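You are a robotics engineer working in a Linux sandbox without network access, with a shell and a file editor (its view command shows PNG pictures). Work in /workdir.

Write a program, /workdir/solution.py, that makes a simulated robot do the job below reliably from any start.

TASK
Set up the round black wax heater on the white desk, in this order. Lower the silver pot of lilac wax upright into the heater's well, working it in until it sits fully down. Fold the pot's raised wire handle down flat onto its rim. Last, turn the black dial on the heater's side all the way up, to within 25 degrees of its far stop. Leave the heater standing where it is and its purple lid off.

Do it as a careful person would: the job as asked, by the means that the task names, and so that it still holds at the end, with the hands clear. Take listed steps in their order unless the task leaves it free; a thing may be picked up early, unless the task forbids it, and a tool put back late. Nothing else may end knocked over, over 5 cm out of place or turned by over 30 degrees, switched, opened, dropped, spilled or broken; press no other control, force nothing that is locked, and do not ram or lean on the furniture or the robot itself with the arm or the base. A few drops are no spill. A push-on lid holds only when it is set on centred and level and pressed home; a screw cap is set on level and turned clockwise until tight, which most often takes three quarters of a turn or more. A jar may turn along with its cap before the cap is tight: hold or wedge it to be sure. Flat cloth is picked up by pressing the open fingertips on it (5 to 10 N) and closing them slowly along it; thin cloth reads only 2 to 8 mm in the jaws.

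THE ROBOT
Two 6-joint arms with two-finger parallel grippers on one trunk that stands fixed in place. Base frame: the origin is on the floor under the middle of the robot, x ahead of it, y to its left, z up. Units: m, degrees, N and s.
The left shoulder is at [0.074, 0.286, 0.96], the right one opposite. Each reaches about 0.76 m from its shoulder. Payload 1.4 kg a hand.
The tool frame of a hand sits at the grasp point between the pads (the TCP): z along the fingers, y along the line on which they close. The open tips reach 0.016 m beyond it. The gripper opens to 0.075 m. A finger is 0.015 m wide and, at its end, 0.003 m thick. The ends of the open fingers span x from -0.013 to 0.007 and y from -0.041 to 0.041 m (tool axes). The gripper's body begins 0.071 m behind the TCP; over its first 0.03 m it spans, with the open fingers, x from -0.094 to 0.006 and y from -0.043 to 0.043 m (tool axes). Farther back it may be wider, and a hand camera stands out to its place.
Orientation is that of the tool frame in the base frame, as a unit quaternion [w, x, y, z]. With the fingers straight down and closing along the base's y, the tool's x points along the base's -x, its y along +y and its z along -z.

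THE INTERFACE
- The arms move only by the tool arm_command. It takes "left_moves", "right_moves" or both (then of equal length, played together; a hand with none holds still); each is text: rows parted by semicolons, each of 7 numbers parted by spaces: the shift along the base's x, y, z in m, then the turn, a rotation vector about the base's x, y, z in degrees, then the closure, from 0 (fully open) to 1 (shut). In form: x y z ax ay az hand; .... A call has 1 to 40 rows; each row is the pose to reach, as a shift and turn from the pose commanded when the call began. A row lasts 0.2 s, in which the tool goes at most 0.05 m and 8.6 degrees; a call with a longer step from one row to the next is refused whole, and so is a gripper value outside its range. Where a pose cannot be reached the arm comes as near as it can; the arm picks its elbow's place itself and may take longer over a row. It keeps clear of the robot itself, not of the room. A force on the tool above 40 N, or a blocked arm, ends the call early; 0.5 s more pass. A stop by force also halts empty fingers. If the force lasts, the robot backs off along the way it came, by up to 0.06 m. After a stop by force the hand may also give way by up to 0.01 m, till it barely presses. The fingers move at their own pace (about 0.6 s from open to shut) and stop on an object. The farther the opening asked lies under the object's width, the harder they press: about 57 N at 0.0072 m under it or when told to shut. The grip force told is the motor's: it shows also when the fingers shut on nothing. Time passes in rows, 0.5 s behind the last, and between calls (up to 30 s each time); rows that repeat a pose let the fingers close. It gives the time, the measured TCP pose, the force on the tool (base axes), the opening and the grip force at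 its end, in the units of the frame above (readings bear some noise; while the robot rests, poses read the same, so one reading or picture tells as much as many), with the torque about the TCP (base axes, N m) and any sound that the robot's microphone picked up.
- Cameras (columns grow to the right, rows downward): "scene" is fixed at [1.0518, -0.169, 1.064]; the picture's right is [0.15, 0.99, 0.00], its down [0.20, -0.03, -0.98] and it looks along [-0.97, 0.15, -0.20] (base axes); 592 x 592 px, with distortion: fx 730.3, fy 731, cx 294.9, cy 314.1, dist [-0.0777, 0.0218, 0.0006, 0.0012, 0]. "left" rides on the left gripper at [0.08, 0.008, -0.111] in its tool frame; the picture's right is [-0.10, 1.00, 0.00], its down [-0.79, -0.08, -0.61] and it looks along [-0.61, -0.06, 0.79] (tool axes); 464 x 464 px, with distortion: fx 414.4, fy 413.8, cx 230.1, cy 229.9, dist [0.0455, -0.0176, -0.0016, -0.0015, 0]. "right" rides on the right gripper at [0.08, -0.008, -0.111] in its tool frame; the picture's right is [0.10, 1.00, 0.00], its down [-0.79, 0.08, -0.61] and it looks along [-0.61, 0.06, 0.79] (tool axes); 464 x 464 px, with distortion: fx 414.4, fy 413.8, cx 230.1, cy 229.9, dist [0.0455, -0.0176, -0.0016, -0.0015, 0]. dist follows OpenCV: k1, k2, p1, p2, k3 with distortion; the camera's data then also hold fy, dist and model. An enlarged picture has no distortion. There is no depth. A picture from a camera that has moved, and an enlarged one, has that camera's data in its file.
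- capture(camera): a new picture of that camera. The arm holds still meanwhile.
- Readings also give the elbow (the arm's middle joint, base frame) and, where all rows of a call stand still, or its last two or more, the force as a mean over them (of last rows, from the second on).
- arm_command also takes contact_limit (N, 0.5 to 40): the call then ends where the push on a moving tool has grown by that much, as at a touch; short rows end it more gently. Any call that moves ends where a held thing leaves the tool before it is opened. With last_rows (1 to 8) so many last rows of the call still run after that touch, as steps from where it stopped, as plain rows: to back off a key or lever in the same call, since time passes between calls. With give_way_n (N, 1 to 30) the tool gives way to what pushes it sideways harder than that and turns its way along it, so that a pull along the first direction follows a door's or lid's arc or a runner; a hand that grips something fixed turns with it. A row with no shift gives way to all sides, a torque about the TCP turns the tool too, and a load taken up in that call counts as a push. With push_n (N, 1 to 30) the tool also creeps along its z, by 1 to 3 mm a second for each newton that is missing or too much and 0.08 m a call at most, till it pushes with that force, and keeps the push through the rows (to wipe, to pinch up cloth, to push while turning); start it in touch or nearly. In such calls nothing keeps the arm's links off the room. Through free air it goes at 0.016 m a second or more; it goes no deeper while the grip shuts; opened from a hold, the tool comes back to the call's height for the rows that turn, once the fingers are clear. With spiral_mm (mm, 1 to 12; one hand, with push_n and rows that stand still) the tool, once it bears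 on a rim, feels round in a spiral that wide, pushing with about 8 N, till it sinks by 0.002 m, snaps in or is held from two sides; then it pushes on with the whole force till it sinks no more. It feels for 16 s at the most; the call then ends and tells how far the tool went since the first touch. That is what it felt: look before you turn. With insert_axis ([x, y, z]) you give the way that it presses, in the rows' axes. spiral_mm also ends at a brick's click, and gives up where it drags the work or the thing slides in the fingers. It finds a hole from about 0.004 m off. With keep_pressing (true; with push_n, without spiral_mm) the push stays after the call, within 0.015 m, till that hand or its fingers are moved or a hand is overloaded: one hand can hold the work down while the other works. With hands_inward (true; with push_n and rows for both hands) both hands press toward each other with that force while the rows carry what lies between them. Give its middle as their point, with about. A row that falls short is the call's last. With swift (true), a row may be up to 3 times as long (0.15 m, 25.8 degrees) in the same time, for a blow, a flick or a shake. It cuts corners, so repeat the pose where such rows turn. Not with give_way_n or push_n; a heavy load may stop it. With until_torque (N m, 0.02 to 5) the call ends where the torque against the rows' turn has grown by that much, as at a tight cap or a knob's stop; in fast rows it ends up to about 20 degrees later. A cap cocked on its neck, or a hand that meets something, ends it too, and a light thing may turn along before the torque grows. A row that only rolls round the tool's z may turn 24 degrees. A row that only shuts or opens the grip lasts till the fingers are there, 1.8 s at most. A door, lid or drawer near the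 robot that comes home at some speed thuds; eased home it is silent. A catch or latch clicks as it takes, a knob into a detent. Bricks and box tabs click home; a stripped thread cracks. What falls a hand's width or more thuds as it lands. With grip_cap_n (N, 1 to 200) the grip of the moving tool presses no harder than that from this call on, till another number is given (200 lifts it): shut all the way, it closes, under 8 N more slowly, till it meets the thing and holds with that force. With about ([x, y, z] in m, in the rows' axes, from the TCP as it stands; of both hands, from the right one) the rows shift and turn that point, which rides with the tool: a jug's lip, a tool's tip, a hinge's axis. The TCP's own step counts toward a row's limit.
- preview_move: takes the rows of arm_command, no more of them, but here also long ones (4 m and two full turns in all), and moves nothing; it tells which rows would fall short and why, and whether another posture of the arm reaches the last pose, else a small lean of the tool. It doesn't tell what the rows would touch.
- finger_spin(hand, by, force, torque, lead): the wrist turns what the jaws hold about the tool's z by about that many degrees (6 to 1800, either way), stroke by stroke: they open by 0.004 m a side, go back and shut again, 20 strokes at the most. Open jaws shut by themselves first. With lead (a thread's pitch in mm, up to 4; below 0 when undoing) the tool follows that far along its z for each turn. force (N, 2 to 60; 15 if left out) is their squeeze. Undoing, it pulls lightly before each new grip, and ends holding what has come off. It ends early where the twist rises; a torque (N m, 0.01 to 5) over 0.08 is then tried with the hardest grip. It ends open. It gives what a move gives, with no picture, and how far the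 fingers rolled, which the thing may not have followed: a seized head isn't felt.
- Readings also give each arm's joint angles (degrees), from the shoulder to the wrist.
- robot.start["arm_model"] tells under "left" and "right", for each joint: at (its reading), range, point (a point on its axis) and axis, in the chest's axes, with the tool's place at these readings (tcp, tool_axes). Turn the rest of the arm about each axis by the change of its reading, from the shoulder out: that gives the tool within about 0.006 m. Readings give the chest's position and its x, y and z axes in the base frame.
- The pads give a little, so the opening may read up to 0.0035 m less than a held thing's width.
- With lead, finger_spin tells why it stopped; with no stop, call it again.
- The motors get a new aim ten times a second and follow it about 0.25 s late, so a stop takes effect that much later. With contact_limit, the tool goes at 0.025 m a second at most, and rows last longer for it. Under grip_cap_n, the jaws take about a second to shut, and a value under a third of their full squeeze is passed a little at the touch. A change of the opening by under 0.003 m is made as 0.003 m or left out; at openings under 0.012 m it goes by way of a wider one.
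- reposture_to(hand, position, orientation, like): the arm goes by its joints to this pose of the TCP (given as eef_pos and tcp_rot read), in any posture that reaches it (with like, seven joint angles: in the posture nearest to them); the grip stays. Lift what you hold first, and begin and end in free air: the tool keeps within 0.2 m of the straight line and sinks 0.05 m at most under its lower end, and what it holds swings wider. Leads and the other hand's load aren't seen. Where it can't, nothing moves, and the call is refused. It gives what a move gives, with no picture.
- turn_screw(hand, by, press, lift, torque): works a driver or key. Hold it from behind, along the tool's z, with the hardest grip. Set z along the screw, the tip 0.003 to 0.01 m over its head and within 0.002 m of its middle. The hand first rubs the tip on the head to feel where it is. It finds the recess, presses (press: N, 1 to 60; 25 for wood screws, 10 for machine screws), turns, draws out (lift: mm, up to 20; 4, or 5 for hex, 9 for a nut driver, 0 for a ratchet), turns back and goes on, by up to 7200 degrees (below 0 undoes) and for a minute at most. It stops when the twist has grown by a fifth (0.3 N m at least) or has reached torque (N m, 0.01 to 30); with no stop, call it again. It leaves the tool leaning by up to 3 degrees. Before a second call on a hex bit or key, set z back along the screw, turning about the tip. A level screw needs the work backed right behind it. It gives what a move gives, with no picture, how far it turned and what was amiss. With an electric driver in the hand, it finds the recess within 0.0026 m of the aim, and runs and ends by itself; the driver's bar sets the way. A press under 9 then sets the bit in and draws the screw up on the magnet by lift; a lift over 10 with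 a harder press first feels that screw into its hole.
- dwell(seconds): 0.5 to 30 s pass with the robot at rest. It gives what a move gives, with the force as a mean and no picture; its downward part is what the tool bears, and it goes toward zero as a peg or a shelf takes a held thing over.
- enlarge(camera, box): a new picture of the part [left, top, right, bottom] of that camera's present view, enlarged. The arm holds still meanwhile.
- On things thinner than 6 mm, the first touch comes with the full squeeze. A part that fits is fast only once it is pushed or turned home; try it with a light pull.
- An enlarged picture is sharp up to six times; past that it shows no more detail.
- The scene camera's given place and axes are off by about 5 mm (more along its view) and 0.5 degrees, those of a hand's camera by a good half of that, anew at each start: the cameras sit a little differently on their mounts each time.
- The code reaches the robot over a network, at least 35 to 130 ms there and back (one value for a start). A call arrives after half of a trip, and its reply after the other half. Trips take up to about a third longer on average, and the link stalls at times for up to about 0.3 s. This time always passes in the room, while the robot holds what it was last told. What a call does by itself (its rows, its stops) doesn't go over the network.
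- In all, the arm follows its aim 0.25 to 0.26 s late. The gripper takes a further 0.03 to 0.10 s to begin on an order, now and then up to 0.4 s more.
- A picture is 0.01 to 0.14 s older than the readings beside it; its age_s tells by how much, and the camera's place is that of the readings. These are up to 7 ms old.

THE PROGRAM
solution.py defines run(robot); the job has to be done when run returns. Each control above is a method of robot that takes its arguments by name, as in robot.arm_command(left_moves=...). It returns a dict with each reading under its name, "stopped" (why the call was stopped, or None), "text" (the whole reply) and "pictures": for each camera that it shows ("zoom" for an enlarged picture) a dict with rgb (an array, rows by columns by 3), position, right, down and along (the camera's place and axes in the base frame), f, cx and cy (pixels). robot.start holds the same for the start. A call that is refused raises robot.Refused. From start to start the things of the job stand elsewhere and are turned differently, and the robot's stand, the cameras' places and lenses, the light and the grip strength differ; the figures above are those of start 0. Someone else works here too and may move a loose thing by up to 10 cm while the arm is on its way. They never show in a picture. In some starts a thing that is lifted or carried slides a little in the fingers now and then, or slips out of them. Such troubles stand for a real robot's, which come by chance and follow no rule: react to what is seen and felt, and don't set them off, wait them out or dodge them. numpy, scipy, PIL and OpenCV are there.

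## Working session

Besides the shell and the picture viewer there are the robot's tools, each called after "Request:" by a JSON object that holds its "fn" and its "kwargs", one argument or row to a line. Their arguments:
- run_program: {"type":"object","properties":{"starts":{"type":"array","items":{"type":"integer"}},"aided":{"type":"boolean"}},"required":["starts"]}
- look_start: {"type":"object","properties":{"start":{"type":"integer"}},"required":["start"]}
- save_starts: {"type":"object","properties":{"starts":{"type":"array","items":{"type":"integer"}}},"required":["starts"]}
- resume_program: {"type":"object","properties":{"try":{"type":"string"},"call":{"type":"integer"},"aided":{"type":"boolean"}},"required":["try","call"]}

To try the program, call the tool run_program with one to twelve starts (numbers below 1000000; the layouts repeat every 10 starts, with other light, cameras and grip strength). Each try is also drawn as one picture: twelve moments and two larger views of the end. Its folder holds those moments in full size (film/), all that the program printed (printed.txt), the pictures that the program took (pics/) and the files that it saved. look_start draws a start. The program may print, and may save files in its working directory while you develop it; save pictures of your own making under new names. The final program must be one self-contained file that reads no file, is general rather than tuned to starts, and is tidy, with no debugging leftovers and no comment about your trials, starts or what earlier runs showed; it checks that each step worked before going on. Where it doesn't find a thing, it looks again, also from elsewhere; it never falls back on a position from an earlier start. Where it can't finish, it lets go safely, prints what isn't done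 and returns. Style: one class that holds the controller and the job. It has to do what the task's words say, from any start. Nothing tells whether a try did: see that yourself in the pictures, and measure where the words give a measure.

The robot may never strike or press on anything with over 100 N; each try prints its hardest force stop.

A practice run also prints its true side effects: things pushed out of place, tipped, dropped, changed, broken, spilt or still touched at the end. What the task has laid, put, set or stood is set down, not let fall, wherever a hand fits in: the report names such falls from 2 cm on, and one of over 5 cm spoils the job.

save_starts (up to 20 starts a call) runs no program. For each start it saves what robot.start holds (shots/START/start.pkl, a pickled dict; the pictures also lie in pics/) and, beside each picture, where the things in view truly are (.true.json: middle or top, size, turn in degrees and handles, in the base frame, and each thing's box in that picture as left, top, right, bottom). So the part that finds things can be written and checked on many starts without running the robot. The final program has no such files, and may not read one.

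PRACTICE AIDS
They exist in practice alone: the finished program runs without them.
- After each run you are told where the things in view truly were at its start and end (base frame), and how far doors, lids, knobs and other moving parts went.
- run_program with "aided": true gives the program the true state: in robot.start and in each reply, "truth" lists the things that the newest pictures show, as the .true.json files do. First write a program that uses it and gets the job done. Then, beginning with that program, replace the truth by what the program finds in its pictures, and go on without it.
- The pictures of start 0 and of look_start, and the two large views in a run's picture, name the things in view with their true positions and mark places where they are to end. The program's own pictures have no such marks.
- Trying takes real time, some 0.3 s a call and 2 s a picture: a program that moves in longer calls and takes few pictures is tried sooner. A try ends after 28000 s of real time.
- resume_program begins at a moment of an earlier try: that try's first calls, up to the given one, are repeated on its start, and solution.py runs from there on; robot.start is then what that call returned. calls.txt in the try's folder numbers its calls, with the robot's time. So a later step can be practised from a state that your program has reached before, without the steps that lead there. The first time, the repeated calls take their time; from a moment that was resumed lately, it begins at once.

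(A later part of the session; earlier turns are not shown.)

View /workdir/view/m.png

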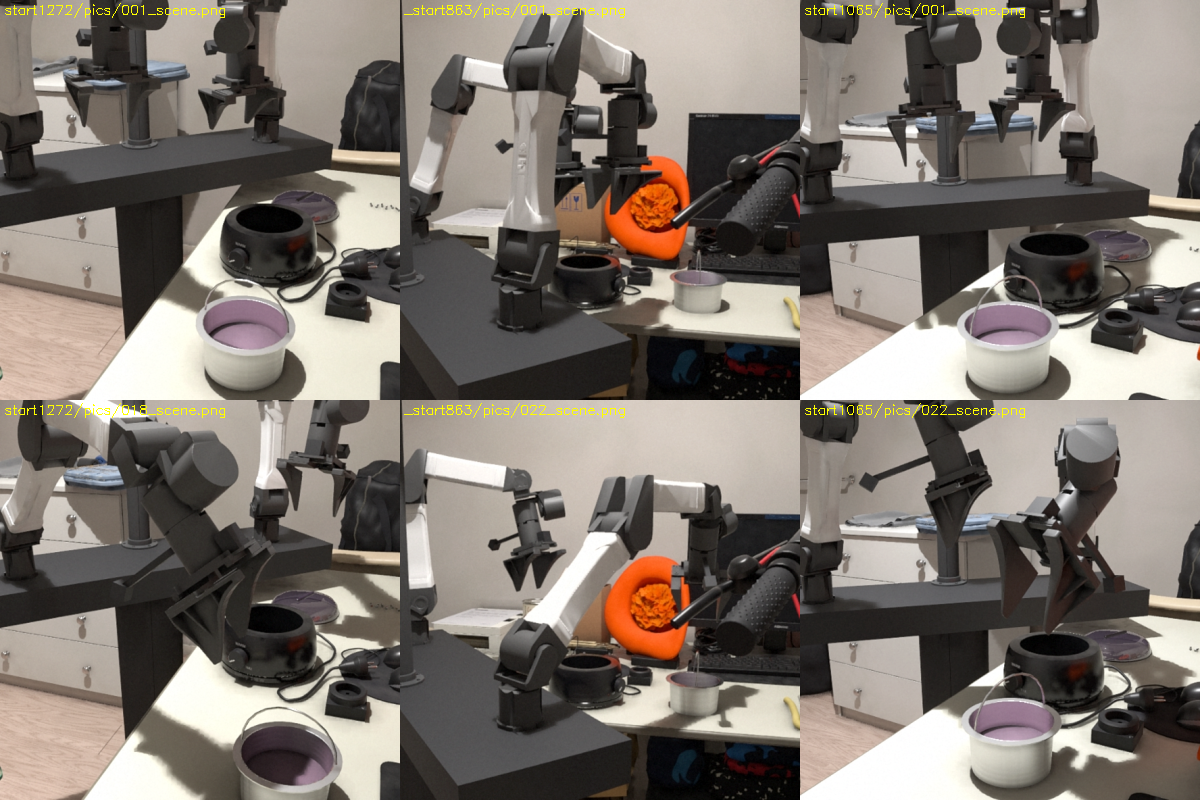

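Request:
{"fn": "run_program", "kwargs": {
  "starts": [20480,31751,47312,58903,61234,79995,83426,90017,104858,777779],
  "aided": false
}}

```text
start 20480: the program ran to its end; ended at 222 s after 143 calls; force stops 0; side effects: none; picture: runs/021_start20480/film.png
truly, at the start (base frame, m): wax pot middle [0.493, -0.115, 0.773], turned 146.0 degrees; wax heater well top [0.382, 0.037, 0.764], turned -45.0 degrees; pot handle middle [0.493, -0.115, 0.846], turned to 90.0 degrees (shut 0.0, open 100.0); heater dial middle [0.42, -0.049, 0.786], turned to 0.0 degrees (shut 0.0, open 240.0); wax heater middle [0.382, 0.037, 0.783], turned -45.0 degrees; wax heater cord middle [0.452, 0.087, 0.747]; wax heater lid middle [0.219, 0.248, 0.76], turned -45.0 degrees; wax heater plug middle [0.498, 0.148, 0.76], turned -27.0 degrees; round mouse mat middle [0.529, 0.214, 0.741], turned -45.0 degrees; mouse middle [0.519, 0.27, 0.761], turned -37.0 degrees; silver striped mouse middle [0.578, 0.221, 0.761], turned -31.0 degrees; mouse cord middle [0.506, 0.314, 0.752]
truly, at the end (base frame, m): wax pot middle [0.379, 0.038, 0.797], turned -133.0 degrees; wax heater well top [0.378, 0.035, 0.764], turned -48.0 degrees; pot handle middle [0.405, 0.013, 0.834], turned to 1.4 degrees (shut 0.0, open 100.0); heater dial middle [0.412, -0.053, 0.786], turned to 238.6 degrees (shut 0.0, open 240.0); wax heater lid middle [0.219, 0.248, 0.76], turned -45.0 degrees; mouse cord middle [0.506, 0.314, 0.752]; mouse middle [0.519, 0.27, 0.761], turned -37.0 degrees; wax heater middle [0.378, 0.035, 0.783], turned -48.0 degrees; round mouse mat middle [0.529, 0.214, 0.741], turned -45.0 degrees; wax heater plug middle [0.499, 0.148, 0.76], turned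 -26.0 degrees; scooter handlebar middle [0.414, -0.607, 0.791], turned to 0.1 degrees (shut 0.0, open -66.0); silver striped mouse middle [0.578, 0.221, 0.761], turned -31.0 degrees; wax heater cord middle [0.453, 0.087, 0.747]
truly, parts that move: pot handle turns from 0 (shut) to 100 (open) degrees: 90 at the start, 1.4 to 100 on the way, 1.4 at the end; heater dial turns from 0 (shut) to 240 (open) degrees: 0 at the start, 0 to 238.6 on the way, 238.6 at the end; alt key slides from 0 (shut) to 3 (open) mm: -0 at the start, -0 to -0 on the way, -0 at the end; x key slides from 0 (shut) to 3 (open) mm: -0 at the start, -0 to -0 on the way, -0 at the end; c key slides from 0 (shut) to 3 (open) mm: -0 at the start, -0 to -0 on the way, -0 at the end; carton flap turns from 0 (shut) to 170 (open) degrees: 26.9 at the start, 26.9 to 26.9 on the way, 26.9 at the end; ctrl key slides from 0 (shut) to 3 (open) mm: -0 at the start, -0 to -0 on the way, -0 at the end; fn key slides from 0 (shut) to 3 (open) mm: -0 at the start, -0 to -0 on the way, -0 at the end
Done: the pot is seated, its handle is flat and the dial is turned up.

start 31751: the program ran to its end; ended at 223 s after 148 calls; force stops 0; side effects: none; picture: runs/021_start31751/film.png
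truly, at the start (base frame, m): wax pot middle [0.558, -0.177, 0.773], turned -171.0 degrees; wax heater well top [0.417, 0.002, 0.764], turned -45.0 degrees; pot handle middle [0.558, -0.177, 0.846], turned to 90.0 degrees (shut 0.0, open 100.0); heater dial middle [0.455, -0.085, 0.786], turned to 0.0 degrees (shut 0.0, open 240.0); wax heater middle [0.417, 0.002, 0.783], turned -45.0 degrees; wax heater lid middle [0.254, 0.212, 0.76], turned -45.0 degrees; wax heater cord middle [0.487, 0.052, 0.747]; wax heater plug middle [0.533, 0.113, 0.76], turned -27.0 degrees; round mouse mat middle [0.564, 0.178, 0.741], turned -45.0 degrees; mouse middle [0.554, 0.235, 0.761], turned -37.0 degrees; mouse cord middle [0.541, 0.279, 0.752]; silver striped mouse middle [0.614, 0.186, 0.761], turned -31.0 degrees; screw middle [0.331, 0.412, 0.742], turned -35.0 degrees; screw middle [0.348, 0.412, 0.742], turned -25.0 degrees
truly, at the end (base frame, m): wax pot middle [0.412, 0.0, 0.797], turned -142.0 degrees; wax heater well top [0.413, -0.002, 0.764], turned -47.0 degrees; pot handle middle [0.435, -0.029, 0.835], turned to 2.6 degrees (shut 0.0, open 100.0); heater dial middle [0.449, -0.09, 0.786], turned to 239.5 degrees (shut 0.0, open 240.0); screw middle [0.331, 0.412, 0.742], turned -35.0 degrees; screw middle [0.348, 0.412, 0.742], turned -25.0 degrees; wax heater lid middle [0.254, 0.212, 0.76], turned -45.0 degrees; mouse cord middle [0.541, 0.279, 0.752]; wax heater middle [0.413, -0.002, 0.783], turned -47.0 degrees; mouse middle [0.554, 0.235, 0.761], turned -37.0 degrees; round mouse mat middle [0.564, 0.178, 0.741], turned -45.0 degrees; wax heater plug middle [0.534, 0.113, 0.76], turned -27.0 degrees; scooter handlebar middle [0.45, -0.642, 0.791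], turned to 0.1 degrees (shut 0.0, open -66.0); silver striped mouse middle [0.614, 0.186, 0.761], turned -31.0 degrees
truly, parts that move: pot handle turns from 0 (shut) to 100 (open) degrees: 90 at the start, 2.6 to 100 on the way, 2.6 at the end; heater dial turns from 0 (shut) to 240 (open) degrees: 0 at the start, 0 to 239.5 on the way, 239.5 at the end; ctrl key slides from 0 (shut) to 3 (open) mm: -0 at the start, -0 to -0 on the way, -0 at the end; fn key slides from 0 (shut) to 3 (open) mm: -0 at the start, -0 to -0 on the way, -0 at the end; alt key slides from 0 (shut) to 3 (open) mm: -0 at the start, -0 to -0 on the way, -0 at the end; shift key slides from 0 (shut) to 3 (open) mm: -0 at the start, -0 to -0 on the way, -0 at the end; z key slides from 0 (shut) to 3 (open) mm: -0 at the start, -0 to -0 on the way, -0 at the end; carton flap turns from 0 (shut) to 170 (open) degrees: 26.9 at the start, 26.9 to 26.9 on the way, 26.9 at the end
Done: the pot is seated, its handle is flat and the dial is turned up.

start 47312: the program ran to its end; ended at 222 s after 158 calls; force stops 0; side effects: none; picture: runs/021_start47312/film.png
truly, at the start (base frame, m): wax pot middle [0.639, -0.113, 0.773], turned -143.0 degrees; wax heater well top [0.417, 0.072, 0.764], turned -45.0 degrees; pot handle middle [0.639, -0.113, 0.846], turned to 90.0 degrees (shut 0.0, open 100.0); heater dial middle [0.455, -0.014, 0.786], turned to 0.0 degrees (shut 0.0, open 240.0); wax heater middle [0.417, 0.072, 0.783], turned -45.0 degrees; wax heater lid middle [0.255, 0.283, 0.76], turned -45.0 degrees; wax heater cord middle [0.487, 0.123, 0.747]; wax heater plug middle [0.533, 0.183, 0.76], turned -27.0 degrees; scooter handlebar middle [0.45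, -0.571, 0.791], turned to 0.1 degrees (shut 0.0, open -66.0); round mouse mat middle [0.564, 0.249, 0.741], turned -45.0 degrees; mouse middle [0.554, 0.306, 0.761], turned -37.0 degrees; silver striped mouse middle [0.614, 0.256, 0.761], turned -31.0 degrees; mouse cord middle [0.541, 0.349, 0.752]; screw middle [0.312, 0.455, 0.742], turned -55.0 degrees
truly, at the end (base frame, m): wax pot middle [0.418, 0.072, 0.797], turned -138.0 degrees; wax heater well top [0.415, 0.071, 0.764], turned -47.0 degrees; pot handle middle [0.442, 0.045, 0.833], turned to 0.5 degrees (shut 0.0, open 100.0); heater dial middle [0.451, -0.017, 0.786], turned to 240.0 degrees (shut 0.0, open 240.0); wax heater lid middle [0.255, 0.283, 0.76], turned -45.0 degrees; screw middle [0.312, 0.455, 0.742], turned -55.0 degrees; mouse cord middle [0.541, 0.349, 0.752]; mouse middle [0.554, 0.306, 0.761], turned -37.0 degrees; scooter handlebar middle [0.45, -0.571, 0.791], turned to 0.1 degrees (shut 0.0, open -66.0); wax heater plug middle [0.534, 0.183, 0.76], turned -27.0 degrees; round mouse mat middle [0.564, 0.249, 0.741], turned -45.0 degrees; wax heater middle [0.415, 0.071, 0.783], turned -47.0 degrees; wax heater cord middle [0.488, 0.122, 0.747]; silver striped mouse middle [0.614, 0.256, 0.761], turned -31.0 degrees
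truly, parts that move: pot handle turns from 0 (shut) to 100 (open) degrees: 90 at the start, 0.5 to 100 on the way, 0.5 at the end; heater dial turns from 0 (shut) to 240 (open) degrees: 0 at the start, 0 to 240 on the way, 240 at the end; scooter handlebar turns from 0 (shut) to -66 (open) degrees: 0.1 at the start, 0.1 to 0.1 on the way, 0.1 at the end; fn key slides from 0 (shut) to 3 (open) mm: -0 at the start, -0 to -0 on the way, -0 at the end; ctrl key slides from 0 (shut) to 3 (open) mm: -0 at the start, -0 to -0 on the way, -0 at the end; alt key slides from 0 (shut) to 3 (open) mm: -0 at the start, -0 to -0 on the way, -0 at the end; space key slides from 0 (shut) to 3 (open) mm: -0 at the start, -0 to -0 on the way, -0 at the end; z key slides from 0 (shut) to 3 (open) mm: -0 at the start, -0 to -0 on the way, -0 at the end
Done: the pot is seated, its handle is flat and the dial is turned up.

start 58903: the program ran to its end; ended at 203 s after 151 calls; force stops 0; side effects: none; picture: runs/021_start58903/film.png
truly, at the start (base frame, m): wax pot middle [0.566, -0.146, 0.773], turned 49.0 degrees; wax heater well top [0.382, 0.037, 0.764], turned -45.0 degrees; pot handle middle [0.566, -0.146, 0.846], turned to 90.0 degrees (shut 0.0, open 100.0); heater dial middle [0.42, -0.05, 0.786], turned to 0.0 degrees (shut 0.0, open 240.0); wax heater middle [0.382, 0.037, 0.783], turned -45.0 degrees; wax heater lid middle [0.219, 0.247, 0.76], turned -45.0 degrees; wax heater cord middle [0.452, 0.087, 0.747]; wax heater plug middle [0.498, 0.148, 0.76], turned -27.0 degrees; round mouse mat middle [0.529, 0.214, 0.741], turned -45.0 degrees; mouse middle [0.519, 0.27, 0.761], turned -37.0 degrees; silver striped mouse middle [0.578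, 0.221, 0.761], turned -31.0 degrees; mouse cord middle [0.506, 0.314, 0.752]; scooter handlebar middle [0.414, -0.607, 0.791], turned to 0.1 degrees (shut 0.0, open -66.0)
truly, at the end (base frame, m): wax pot middle [0.377, 0.031, 0.797], turned 43.0 degrees; wax heater well top [0.376, 0.033, 0.764], turned -49.0 degrees; pot handle middle [0.352, 0.058, 0.833], turned to 0.5 degrees (shut 0.0, open 100.0); heater dial middle [0.409, -0.056, 0.786], turned to 240.0 degrees (shut 0.0, open 240.0); screw middle [0.296, 0.447, 0.742], turned -35.0 degrees; screw middle [0.313, 0.447, 0.742], turned -25.0 degrees; wax heater lid middle [0.219, 0.247, 0.76], turned -45.0 degrees; mouse cord middle [0.506, 0.314, 0.752]; mouse middle [0.519, 0.27, 0.761], turned -37.0 degrees; round mouse mat middle [0.529, 0.214, 0.741], turned -45.0 degrees; wax heater middle [0.376, 0.033, 0.783], turned -49.0 degrees; wax heater plug middle [0.499, 0.148, 0.76], turned -26.0 degrees; silver striped mouse middle [0.578, 0.221, 0.761], turned -31.0 degrees; scooter handlebar middle [0.414, -0.607, 0.791], turned to 0.1 degrees (shut 0.0, open -66.0); wax heater cord middle [0.454, 0.086, 0.747]
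truly, parts that move: pot handle turns from 0 (shut) to 100 (open) degrees: 90 at the start, 0.5 to 90 on the way, 0.5 at the end; heater dial turns from 0 (shut) to 240 (open) degrees: 0 at the start, 0 to 240 on the way, 240 at the end; scooter handlebar turns from 0 (shut) to -66 (open) degrees: 0.1 at the start, 0.1 to 0.1 on the way, 0.1 at the end; ctrl key slides from 0 (shut) to 3 (open) mm: -0 at the start, -0 to -0 on the way, -0 at the end; fn key slides from 0 (shut) to 3 (open) mm: -0 at the start, -0 to -0 on the way, -0 at the end; alt key slides from 0 (shut) to 3 (open) mm: -0 at the start, -0 to -0 on the way, -0 at the end; shift key slides from 0 (shut) to 3 (open) mm: -0 at the start, -0 to -0 on the way, -0 at the end; z key slides from 0 (shut) to 3 (open) mm: -0 at the start, -0 to -0 on the way, -0 at the end
Done: the pot is seated, its handle is flat and the dial is turned up.

start 61234: the program ran to its end; ended at 224 s after 156 calls; force stops 0; side effects: none; picture: runs/021_start61234/film.png
truly, at the start (base frame, m): wax pot middle [0.665, -0.006, 0.773], turned 138.0 degrees; wax heater well top [0.382, 0.107, 0.764], turned -45.0 degrees; pot handle middle [0.665, -0.006, 0.846], turned to 90.0 degrees (shut 0.0, open 100.0); heater dial middle [0.42, 0.021, 0.786], turned to 0.0 degrees (shut 0.0, open 240.0); wax heater middle [0.382, 0.107, 0.783], turned -45.0 degrees; wax heater cord middle [0.452, 0.158, 0.747]; wax heater plug middle [0.498, 0.219, 0.76], turned -27.0 degrees; wax heater lid middle [0.219, 0.318, 0.76], turned -45.0 degrees; round mouse mat middle [0.529, 0.284, 0.741], turned -45.0 degrees; mouse middle [0.519, 0.341, 0.761], turned -37.0 degrees; silver striped mouse middle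 [0.578, 0.291, 0.761], turned -31.0 degrees; mouse cord middle [0.506, 0.385, 0.752]
truly, at the end (base frame, m): wax pot middle [0.383, 0.108, 0.797], turned 149.0 degrees; wax heater well top [0.381, 0.108, 0.764], turned -47.0 degrees; pot handle middle [0.365, 0.076, 0.833], turned to 0.0 degrees (shut 0.0, open 100.0); heater dial middle [0.416, 0.02, 0.786], turned to 236.0 degrees (shut 0.0, open 240.0); wax heater lid middle [0.219, 0.318, 0.76], turned -45.0 degrees; mouse cord middle [0.506, 0.385, 0.752]; mouse middle [0.519, 0.341, 0.761], turned -37.0 degrees; scooter handlebar middle [0.414, -0.536, 0.791], turned to 0.1 degrees (shut 0.0, open -66.0); wax heater plug middle [0.499, 0.219, 0.76], turned -27.0 degrees; round mouse mat middle [0.529, 0.284, 0.741], turned -45.0 degrees; lacquer tin lid middle [0.526, 0.64, 0.888], turned -51.0 degrees; wax heater middle [0.381, 0.108, 0.783], turned -47.0 degrees; wax heater cord middle [0.453, 0.158, 0.747]; lacquer tin middle [0.526, 0.64, 0.854], turned -51.0 degrees; silver striped mouse middle [0.578, 0.291, 0.761], turned -31.0 degrees; narrow paint brush middle [0.596, 0.433, 0.773], turned -48.0 degrees
truly, parts that move: pot handle turns from 0 (shut) to 100 (open) degrees: 90 at the start, 0 to 100 on the way, 0 at the end; heater dial turns from 0 (shut) to 240 (open) degrees: 0 at the start, 0 to 236 on the way, 236 at the end; ctrl key slides from 0 (shut) to 3 (open) mm: -0 at the start, -0 to -0 on the way, -0 at the end; fn key slides from 0 (shut) to 3 (open) mm: -0 at the start, -0 to -0 on the way, -0 at the end; shift key slides from 0 (shut) to 3 (open) mm: -0 at the start, -0 to -0 on the way, -0 at the end; alt key slides from 0 (shut) to 3 (open) mm: -0 at the start, -0 to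 -0 on the way, -0 at the end; caps key slides from 0 (shut) to 3 (open) mm: -0 at the start, -0 to -0 on the way, -0 at the end; z key slides from 0 (shut) to 3 (open) mm: -0 at the start, -0 to -0 on the way, -0 at the end
Done: the pot is seated, its handle is flat and the dial is turned up.

start 79995: the program ran to its end; ended at 199 s after 134 calls; force stops 0; side effects: none; picture: runs/021_start79995/film.png
truly, at the start (base frame, m): wax pot middle [0.596, -0.04, 0.773], turned -67.0 degrees; wax heater well top [0.382, 0.107, 0.764], turned -45.0 degrees; pot handle middle [0.596, -0.04, 0.846], turned to 90.0 degrees (shut 0.0, open 100.0); heater dial middle [0.42, 0.021, 0.786], turned to 0.0 degrees (shut 0.0, open 240.0); wax heater middle [0.382, 0.107, 0.783], turned -45.0 degrees; wax heater cord middle [0.452, 0.158, 0.747]; wax heater plug middle [0.498, 0.219, 0.76], turned -27.0 degrees; wax heater lid middle [0.219, 0.318, 0.76], turned -45.0 degrees; round mouse mat middle [0.529, 0.284, 0.741], turned -45.0 degrees; mouse middle [0.519, 0.341, 0.761], turned -37.0 degrees; silver striped mouse middle [0.578, 0.291, 0.761], turned -31.0 degrees; mouse cord middle [0.506, 0.385, 0.752]
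truly, at the end (base frame, m): wax pot middle [0.385, 0.109, 0.797], turned -33.0 degrees; wax heater well top [0.382, 0.11, 0.764], turned -45.0 degrees; pot handle middle [0.404, 0.14, 0.833], turned to 0.6 degrees (shut 0.0, open 100.0); heater dial middle [0.419, 0.023, 0.786], turned to 234.4 degrees (shut 0.0, open 240.0); wax heater lid middle [0.219, 0.318, 0.76], turned -45.0 degrees; screw middle [0.313, 0.518, 0.742], turned -25.0 degrees; mouse cord middle [0.506, 0.385, 0.752]; mouse middle [0.519, 0.341, 0.761], turned -37.0 degrees; scooter handlebar middle [0.414, -0.536, 0.791], turned to 0.1 degrees (shut 0.0, open -66.0); wax heater plug middle [0.499, 0.219, 0.76], turned -27.0 degrees; round mouse mat middle [0.529, 0.284, 0.741], turned -45.0 degrees; wax heater middle [0.382, 0.11, 0.783], turned -45.0 degrees; wax heater cord middle [0.453, 0.158, 0.747]; silver striped mouse middle [0.578, 0.291, 0.761], turned -31.0 degrees; fuse box cover middle [0.402, 0.774, 0.815], turned -47.0 degrees
truly, parts that move: pot handle turns from 0 (shut) to 100 (open) degrees: 90 at the start, 0.6 to 90 on the way, 0.6 at the end; heater dial turns from 0 (shut) to 240 (open) degrees: 0 at the start, 0 to 234.4 on the way, 234.4 at the end; ctrl key slides from 0 (shut) to 3 (open) mm: -0 at the start, -0 to -0 on the way, -0 at the end; fn key slides from 0 (shut) to 3 (open) mm: -0 at the start, -0 to -0 on the way, -0 at the end; shift key slides from 0 (shut) to 3 (open) mm: -0 at the start, -0 to -0 on the way, -0 at the end; alt key slides from 0 (shut) to 3 (open) mm: -0 at the start, -0 to -0 on the way, -0 at the end; z key slides from 0 (shut) to 3 (open) mm: -0 at the start, -0 to -0 on the way, -0 at the end; x key slides from 0 (shut) to 3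 (open) mm: -0 at the start, -0 to -0 on the way, -0 at the end
Done: the pot is seated, its handle is flat and the dial is turned up.

start 83426: the program ran to its end; ended at 280 s after 197 calls; force stops 0; side effects: none; picture: runs/021_start83426/film.png
truly, at the start (base frame, m): wax pot middle [0.682, -0.041, 0.773], turned 158.0 degrees; wax heater well top [0.417, 0.072, 0.764], turned -45.0 degrees; pot handle middle [0.682, -0.041, 0.846], turned to 90.0 degrees (shut 0.0, open 100.0); heater dial middle [0.455, -0.014, 0.786], turned to 0.0 degrees (shut 0.0, open 240.0); wax heater middle [0.417, 0.072, 0.783], turned -45.0 degrees; wax heater lid middle [0.254, 0.283, 0.76], turned -45.0 degrees; wax heater cord middle [0.487, 0.123, 0.747]; wax heater plug middle [0.533, 0.184, 0.76], turned -27.0 degrees; round mouse mat middle [0.564, 0.249, 0.741], turned -45.0 degrees; mouse middle [0.554, 0.306, 0.761], turned -37.0 degrees; mouse cord middle [0.541, 0.35, 0.752]; silver striped mouse middle [0.614, 0.256, 0.761], turned -31.0 degrees
truly, at the end (base frame, m): wax pot middle [0.415, 0.066, 0.797], turned 147.0 degrees; wax heater well top [0.413, 0.069, 0.764], turned -48.0 degrees; pot handle middle [0.396, 0.036, 0.834], turned to 0.9 degrees (shut 0.0, open 100.0); heater dial middle [0.447, -0.019, 0.786], turned to 240.0 degrees (shut 0.0, open 240.0); wax heater lid middle [0.254, 0.283, 0.76], turned -45.0 degrees; mouse cord middle [0.541, 0.35, 0.752]; mouse middle [0.554, 0.306, 0.761], turned -37.0 degrees; scooter handlebar middle [0.45, -0.571, 0.791], turned to 0.1 degrees (shut 0.0, open -66.0); wax heater plug middle [0.534, 0.183, 0.76], turned -26.0 degrees; round mouse mat middle [0.564, 0.249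, 0.741], turned -45.0 degrees; wax heater middle [0.413, 0.069, 0.783], turned -48.0 degrees; wax heater cord middle [0.489, 0.122, 0.747]; primer tin middle [0.56, 0.605, 0.778], turned -51.0 degrees; silver striped mouse middle [0.614, 0.256, 0.761], turned -31.0 degrees; fuse box cover middle [0.437, 0.739, 0.815], turned -47.0 degrees; letter middle [0.417, 0.754, 0.829], its own corners [[0.237, 0.726, 0.828], [0.383, 0.575, 0.829], [0.597, 0.782, 0.829], [0.451, 0.933, 0.828]], 100% lying open
truly, parts that move: pot handle turns from 0 (shut) to 100 (open) degrees: 90 at the start, 0.9 to 100 on the way, 0.9 at the end; heater dial turns from 0 (shut) to 240 (open) degrees: 0 at the start, 0 to 240 on the way, 240 at the end; ctrl key slides from 0 (shut) to 3 (open) mm: -0 at the start, -0 to -0 on the way, -0 at the end; fn key slides from 0 (shut) to 3 (open) mm: -0 at the start, -0 to -0 on the way, -0 at the end; shift key slides from 0 (shut) to 3 (open) mm: -0 at the start, -0 to -0 on the way, -0 at the end; z key slides from 0 (shut) to 3 (open) mm: -0 at the start, -0 to -0 on the way, -0 at the end; space key slides from 0 (shut) to 3 (open) mm: -0 at the start, -0 to -0 on the way, -0 at the end; v key slides from 0 (shut) to 3 (open) mm: -0 at the start, -0 to -0 on the way, -0 at the end
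The fingers slipped off the dial.
Done: the pot is seated, its handle is flat and the dial is turned up.

start 90017: the program ran to its end; ended at 195 s after 133 calls; force stops 0; side effects: none; picture: runs/021_start90017/film.png
truly, at the start (base frame, m): wax pot middle [0.581, -0.051, 0.773], turned 25.0 degrees; wax heater well top [0.382, 0.037, 0.764], turned -45.0 degrees; pot handle middle [0.581, -0.051, 0.846], turned to 90.0 degrees (shut 0.0, open 100.0); heater dial middle [0.42, -0.049, 0.786], turned to 0.0 degrees (shut 0.0, open 240.0); wax heater middle [0.382, 0.037, 0.783], turned -45.0 degrees; wax heater lid middle [0.219, 0.248, 0.76], turned -45.0 degrees; wax heater cord middle [0.452, 0.087, 0.747]; wax heater plug middle [0.498, 0.148, 0.76], turned -27.0 degrees; mouse middle [0.519, 0.27, 0.761], turned -37.0 degrees; round mouse mat middle [0.529, 0.214, 0.741], turned -45.0 degrees; mouse cord middle [0.506, 0.314, 0.752]; silver striped mouse middle [0.578, 0.221, 0.761], turned -31.0 degrees; screw middle [0.264, 0.412, 0.742], turned -37.0 degrees; screw middle [0.276, 0.419, 0.742], turned -55.0 degrees; screw middle [0.278, 0.433, 0.742], turned -42.0 degrees; narrow paint brush middle [0.596, 0.363, 0.773], turned -48.0 degrees
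truly, at the end (base frame, m): wax pot middle [0.384, 0.037, 0.797], turned 47.0 degrees; wax heater well top [0.382, 0.036, 0.764], turned -45.0 degrees; pot handle middle [0.357, 0.062, 0.834], turned to 0.7 degrees (shut 0.0, open 100.0); heater dial middle [0.42, -0.051, 0.786], turned to 240.0 degrees (shut 0.0, open 240.0); screw middle [0.276, 0.419, 0.742], turned -55.0 degrees; screw middle [0.264, 0.412, 0.742], turned -37.0 degrees; screw middle [0.278, 0.433, 0.742], turned -42.0 degrees; wax heater lid middle [0.219, 0.248, 0.76], turned -45.0 degrees; mouse cord middle [0.506, 0.314, 0.752]; mouse middle [0.519, 0.27, 0.761], turned -37.0 degrees; narrow paint brush middle [0.596, 0.363, 0.773], turned -48.0 degrees; round mouse mat middle [0.529, 0.214, 0.741], turned -45.0 degrees; wax heater middle [0.382, 0.036, 0.783], turned -45.0 degrees; narrow paint brush middle [0.609, 0.391, 0.773], turned -50.0 degrees; wax heater plug middle [0.499, 0.148, 0.76], turned -26.0 degrees; scooter handlebar middle [0.414, -0.607, 0.791], turned to 0.1 degrees (shut 0.0, open -66.0)
truly, parts that move: pot handle turns from 0 (shut) to 100 (open) degrees: 90 at the start, 0.7 to 97.2 on the way, 0.7 at the end; heater dial turns from 0 (shut) to 240 (open) degrees: 0 at the start, 0 to 240 on the way, 240 at the end; ctrl key slides from 0 (shut) to 3 (open) mm: -0 at the start, -0 to -0 on the way, -0 at the end; fn key slides from 0 (shut) to 3 (open) mm: -0 at the start, -0 to -0 on the way, -0 at the end; alt key slides from 0 (shut) to 3 (open) mm: -0 at the start, -0 to -0 on the way, -0 at the end; shift key slides from 0 (shut) to 3 (open) mm: -0 at the start, -0 to -0 on the way, -0 at the end; z key slides from 0 (shut) to 3 (open) mm: -0 at the start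, -0 to -0 on the way, -0 at the end; x key slides from 0 (shut) to 3 (open) mm: -0 at the start, -0 to -0 on the way, -0 at the end
Done: the pot is seated, its handle is flat and the dial is turned up.

start 104858: the program ran to its end; ended at 193 s after 130 calls; force stops 0; side effects: none; picture: runs/021_start104858/film.png
truly, at the start (base frame, m): wax pot middle [0.657, -0.153, 0.773], turned 96.0 degrees; wax heater well top [0.417, 0.001, 0.764], turned -45.0 degrees; pot handle middle [0.657, -0.153, 0.846], turned to 90.0 degrees (shut 0.0, open 100.0); heater dial middle [0.455, -0.085, 0.786], turned to 0.0 degrees (shut 0.0, open 240.0); wax heater middle [0.417, 0.001, 0.783], turned -45.0 degrees; wax heater lid middle [0.255, 0.212, 0.76], turned -45.0 degrees; wax heater cord middle [0.487, 0.052, 0.747]; wax heater plug middle [0.533, 0.113, 0.76], turned -27.0 degrees; round mouse mat middle [0.564, 0.178, 0.741], turned -45.0 degrees; mouse middle [0.554, 0.235, 0.761], turned -37.0 degrees; mouse cord middle [0.541, 0.279, 0.752]; silver striped mouse middle [0.614, 0.185, 0.761], turned -31.0 degrees
truly, at the end (base frame, m): wax pot middle [0.414, -0.006, 0.797], turned 40.0 degrees; wax heater well top [0.411, -0.008, 0.764], turned -48.0 degrees; pot handle middle [0.39, 0.022, 0.833], turned to -0.0 degrees (shut 0.0, open 100.0); heater dial middle [0.445, -0.096, 0.786], turned to 240.0 degrees (shut 0.0, open 240.0); wax heater lid middle [0.255, 0.212, 0.76], turned -45.0 degrees; fuse box cover middle [0.438, 0.668, 0.815], turned -47.0 degrees; mouse cord middle [0.541, 0.279, 0.752]; wax heater middle [0.411, -0.008, 0.783], turned -48.0 degrees; letter middle [0.417, 0.683, 0.829], its own corners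 [[0.237, 0.655, 0.828], [0.383, 0.504, 0.829], [0.597, 0.711, 0.829], [0.451, 0.862, 0.828]], 100% lying open; primer tin middle [0.561, 0.534, 0.778], turned -51.0 degrees; mouse middle [0.554, 0.235, 0.761], turned -37.0 degrees; empty fuse box middle [0.438, 0.668, 0.771], turned -47.0 degrees; narrow paint brush middle [0.631, 0.327, 0.773], turned -48.0 degrees; round mouse mat middle [0.564, 0.178, 0.741], turned -45.0 degrees; wax heater plug middle [0.534, 0.112, 0.76], turned -25.0 degrees; old modem middle [0.652, 0.327, 0.754], turned -48.0 degrees
truly, parts that move: pot handle turns from 0 (shut) to 100 (open) degrees: 90 at the start, 0 to 94.8 on the way, -0 at the end; heater dial turns from 0 (shut) to 240 (open) degrees: 0 at the start, 0 to 240 on the way, 240 at the end; fn key slides from 0 (shut) to 3 (open) mm: -0 at the start, -0 to -0 on the way, -0 at the end; alt key slides from 0 (shut) to 3 (open) mm: -0 at the start, -0 to -0 on the way, -0 at the end; ctrl key slides from 0 (shut) to 3 (open) mm: -0 at the start, -0 to -0 on the way, -0 at the end; shift key slides from 0 (shut) to 3 (open) mm: -0 at the start, -0 to -0 on the way, -0 at the end; space key slides from 0 (shut) to 3 (open) mm: -0 at the start, -0 to -0 on the way, -0 at the end; z key slides from 0 (shut) to 3 (open) mm: -0 at the start, -0 to -0 on the way, -0 at the end
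Done: the pot is seated, its handle is flat and the dial is turned up.

start 777779: the program ran to its end; ended at 191 s after 132 calls; force stops 0; side effects: none; picture: runs/021_start777779/film.png
truly, at the start (base frame, m): wax pot middle [0.602, -0.131, 0.773], turned 31.0 degrees; wax heater well top [0.417, 0.001, 0.764], turned -45.0 degrees; pot handle middle [0.602, -0.131, 0.846], turned to 90.0 degrees (shut 0.0, open 100.0); heater dial middle [0.455, -0.085, 0.786], turned to 0.0 degrees (shut 0.0, open 240.0); wax heater lid middle [0.255, 0.212, 0.76], turned -45.0 degrees; wax heater middle [0.417, 0.001, 0.783], turned -45.0 degrees; wax heater cord middle [0.487, 0.052, 0.747]; wax heater plug middle [0.533, 0.113, 0.76], turned -27.0 degrees; mouse middle [0.554, 0.235, 0.761], turned -37.0 degrees; round mouse mat middle [0.564, 0.178, 0.741], turned -45.0 degrees; mouse cord middle [0.541, 0.279, 0.752]; screw middle [0.348, 0.411, 0.742], turned -25.0 degrees
truly, at the end (base frame, m): wax pot middle [0.414, 0.0, 0.797], turned 36.0 degrees; wax heater well top [0.413, -0.002, 0.764], turned -47.0 degrees; pot handle middle [0.393, 0.03, 0.833], turned to -0.0 degrees (shut 0.0, open 100.0); heater dial middle [0.448, -0.089, 0.786], turned to 240.0 degrees (shut 0.0, open 240.0); screw middle [0.348, 0.411, 0.742], turned -25.0 degrees; wax heater lid middle [0.255, 0.212, 0.76], turned -45.0 degrees; fixing kit box middle [0.36, 0.597, 0.762], turned -48.0 degrees; fuse box cover middle [0.438, 0.668, 0.815], turned -47.0 degrees; letter middle [0.417, 0.683, 0.829], its own corners [[0.237, 0.655, 0.828], [0.383, 0.504, 0.829], [0.597, 0.711, 0.829], [0.451, 0.862, 0.828]], 100% lying open; mouse cord middle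 [0.541, 0.279, 0.752]; wax heater middle [0.413, -0.002, 0.783], turned -47.0 degrees; mouse middle [0.554, 0.235, 0.761], turned -37.0 degrees; empty fuse box middle [0.438, 0.668, 0.771], turned -47.0 degrees; round mouse mat middle [0.564, 0.178, 0.741], turned -45.0 degrees; wax heater plug middle [0.534, 0.113, 0.76], turned -27.0 degrees; scooter handlebar middle [0.45, -0.642, 0.791], turned to 0.1 degrees (shut 0.0, open -66.0)
truly, parts that move: pot handle turns from 0 (shut) to 100 (open) degrees: 90 at the start, -0 to 93.2 on the way, -0 at the end; heater dial turns from 0 (shut) to 240 (open) degrees: 0 at the start, 0 to 240 on the way, 240 at the end; ctrl key slides from 0 (shut) to 3 (open) mm: -0 at the start, -0 to -0 on the way, -0 at the end; fn key slides from 0 (shut) to 3 (open) mm: -0 at the start, -0 to -0 on the way, -0 at the end; alt key slides from 0 (shut) to 3 (open) mm: -0 at the start, -0 to -0 on the way, -0 at the end; shift key slides from 0 (shut) to 3 (open) mm: -0 at the start, -0 to -0 on the way, -0 at the end; z key slides from 0 (shut) to 3 (open) mm: -0 at the start, -0 to -0 on the way, -0 at the end; x key slides from 0 (shut) to 3 (open) mm: -0 at the start, -0 to -0 on the way, -0 at the end
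Done: the pot is seated, its handle is flat and the dial is turned up.
```

```bash
cd /workdir && cmp solution.py final_v2.py && echo "identical to final_v2" && python3 -c "import ast;t=ast.parse(open('solution.py').read());print([ (type(n).__name__, getattr(n,'name',None)) for n in t.body if isinstance(n,(ast.ClassDef,ast.FunctionDef))])" && wc -l solution.py && grep -nE "truth|open\(|pickle|imwrite|imread" solution.py || echo "no file access or truth use"
```

```text
identical to final_v2
[('FunctionDef', 'unit'), ('FunctionDef', 'level'), ('FunctionDef', 'heading'), ('FunctionDef', 'bearing'), ('FunctionDef', 'wrap'), ('FunctionDef', 'angle_between'), ('FunctionDef', 'rotation'), ('FunctionDef', 'turn_vector'), ('FunctionDef', 'turn_matrix'), ('FunctionDef', 'tipping'), ('FunctionDef', 'hand_turn'), ('FunctionDef', 'shifted'), ('FunctionDef', 'turned'), ('FunctionDef', 'backed'), ('FunctionDef', 'corrected'), ('FunctionDef', 'read_arm'), ('FunctionDef', 'forward'), ('FunctionDef', 'solve'), ('FunctionDef', 'project'), ('FunctionDef', 'rays'), ('FunctionDef', 'on_plane'), ('FunctionDef', 'pixels_per_metre'), ('FunctionDef', 'sample'), ('FunctionDef', 'blur'), ('FunctionDef', 'lilac'), ('FunctionDef', 'ring'), ('FunctionDef', 'propose_circles'), ('FunctionDef', 'rising_edges'), ('FunctionDef', 'ring_misses'), ('FunctionDef', 'circle_through'), ('FunctionDef', 'fit_circle'), ('FunctionDef', 'around'), ('FunctionDef', 'best_circle'), ('FunctionDef', 'find_pot'), ('FunctionDef', 'find_well'), ('FunctionDef', 'arch_points'), ('FunctionDef', 'ridge_maps'), ('FunctionDef', 'find_handle'), ('FunctionDef', 'white_bars'), ('FunctionDef', 'face_around'), ('FunctionDef', 'find_dial'), ('FunctionDef', 'dial_centre'), ('ClassDef', 'WaxHeaterJob'), ('FunctionDef', 'run')]
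1134 solution.py
no file access or truth use
```

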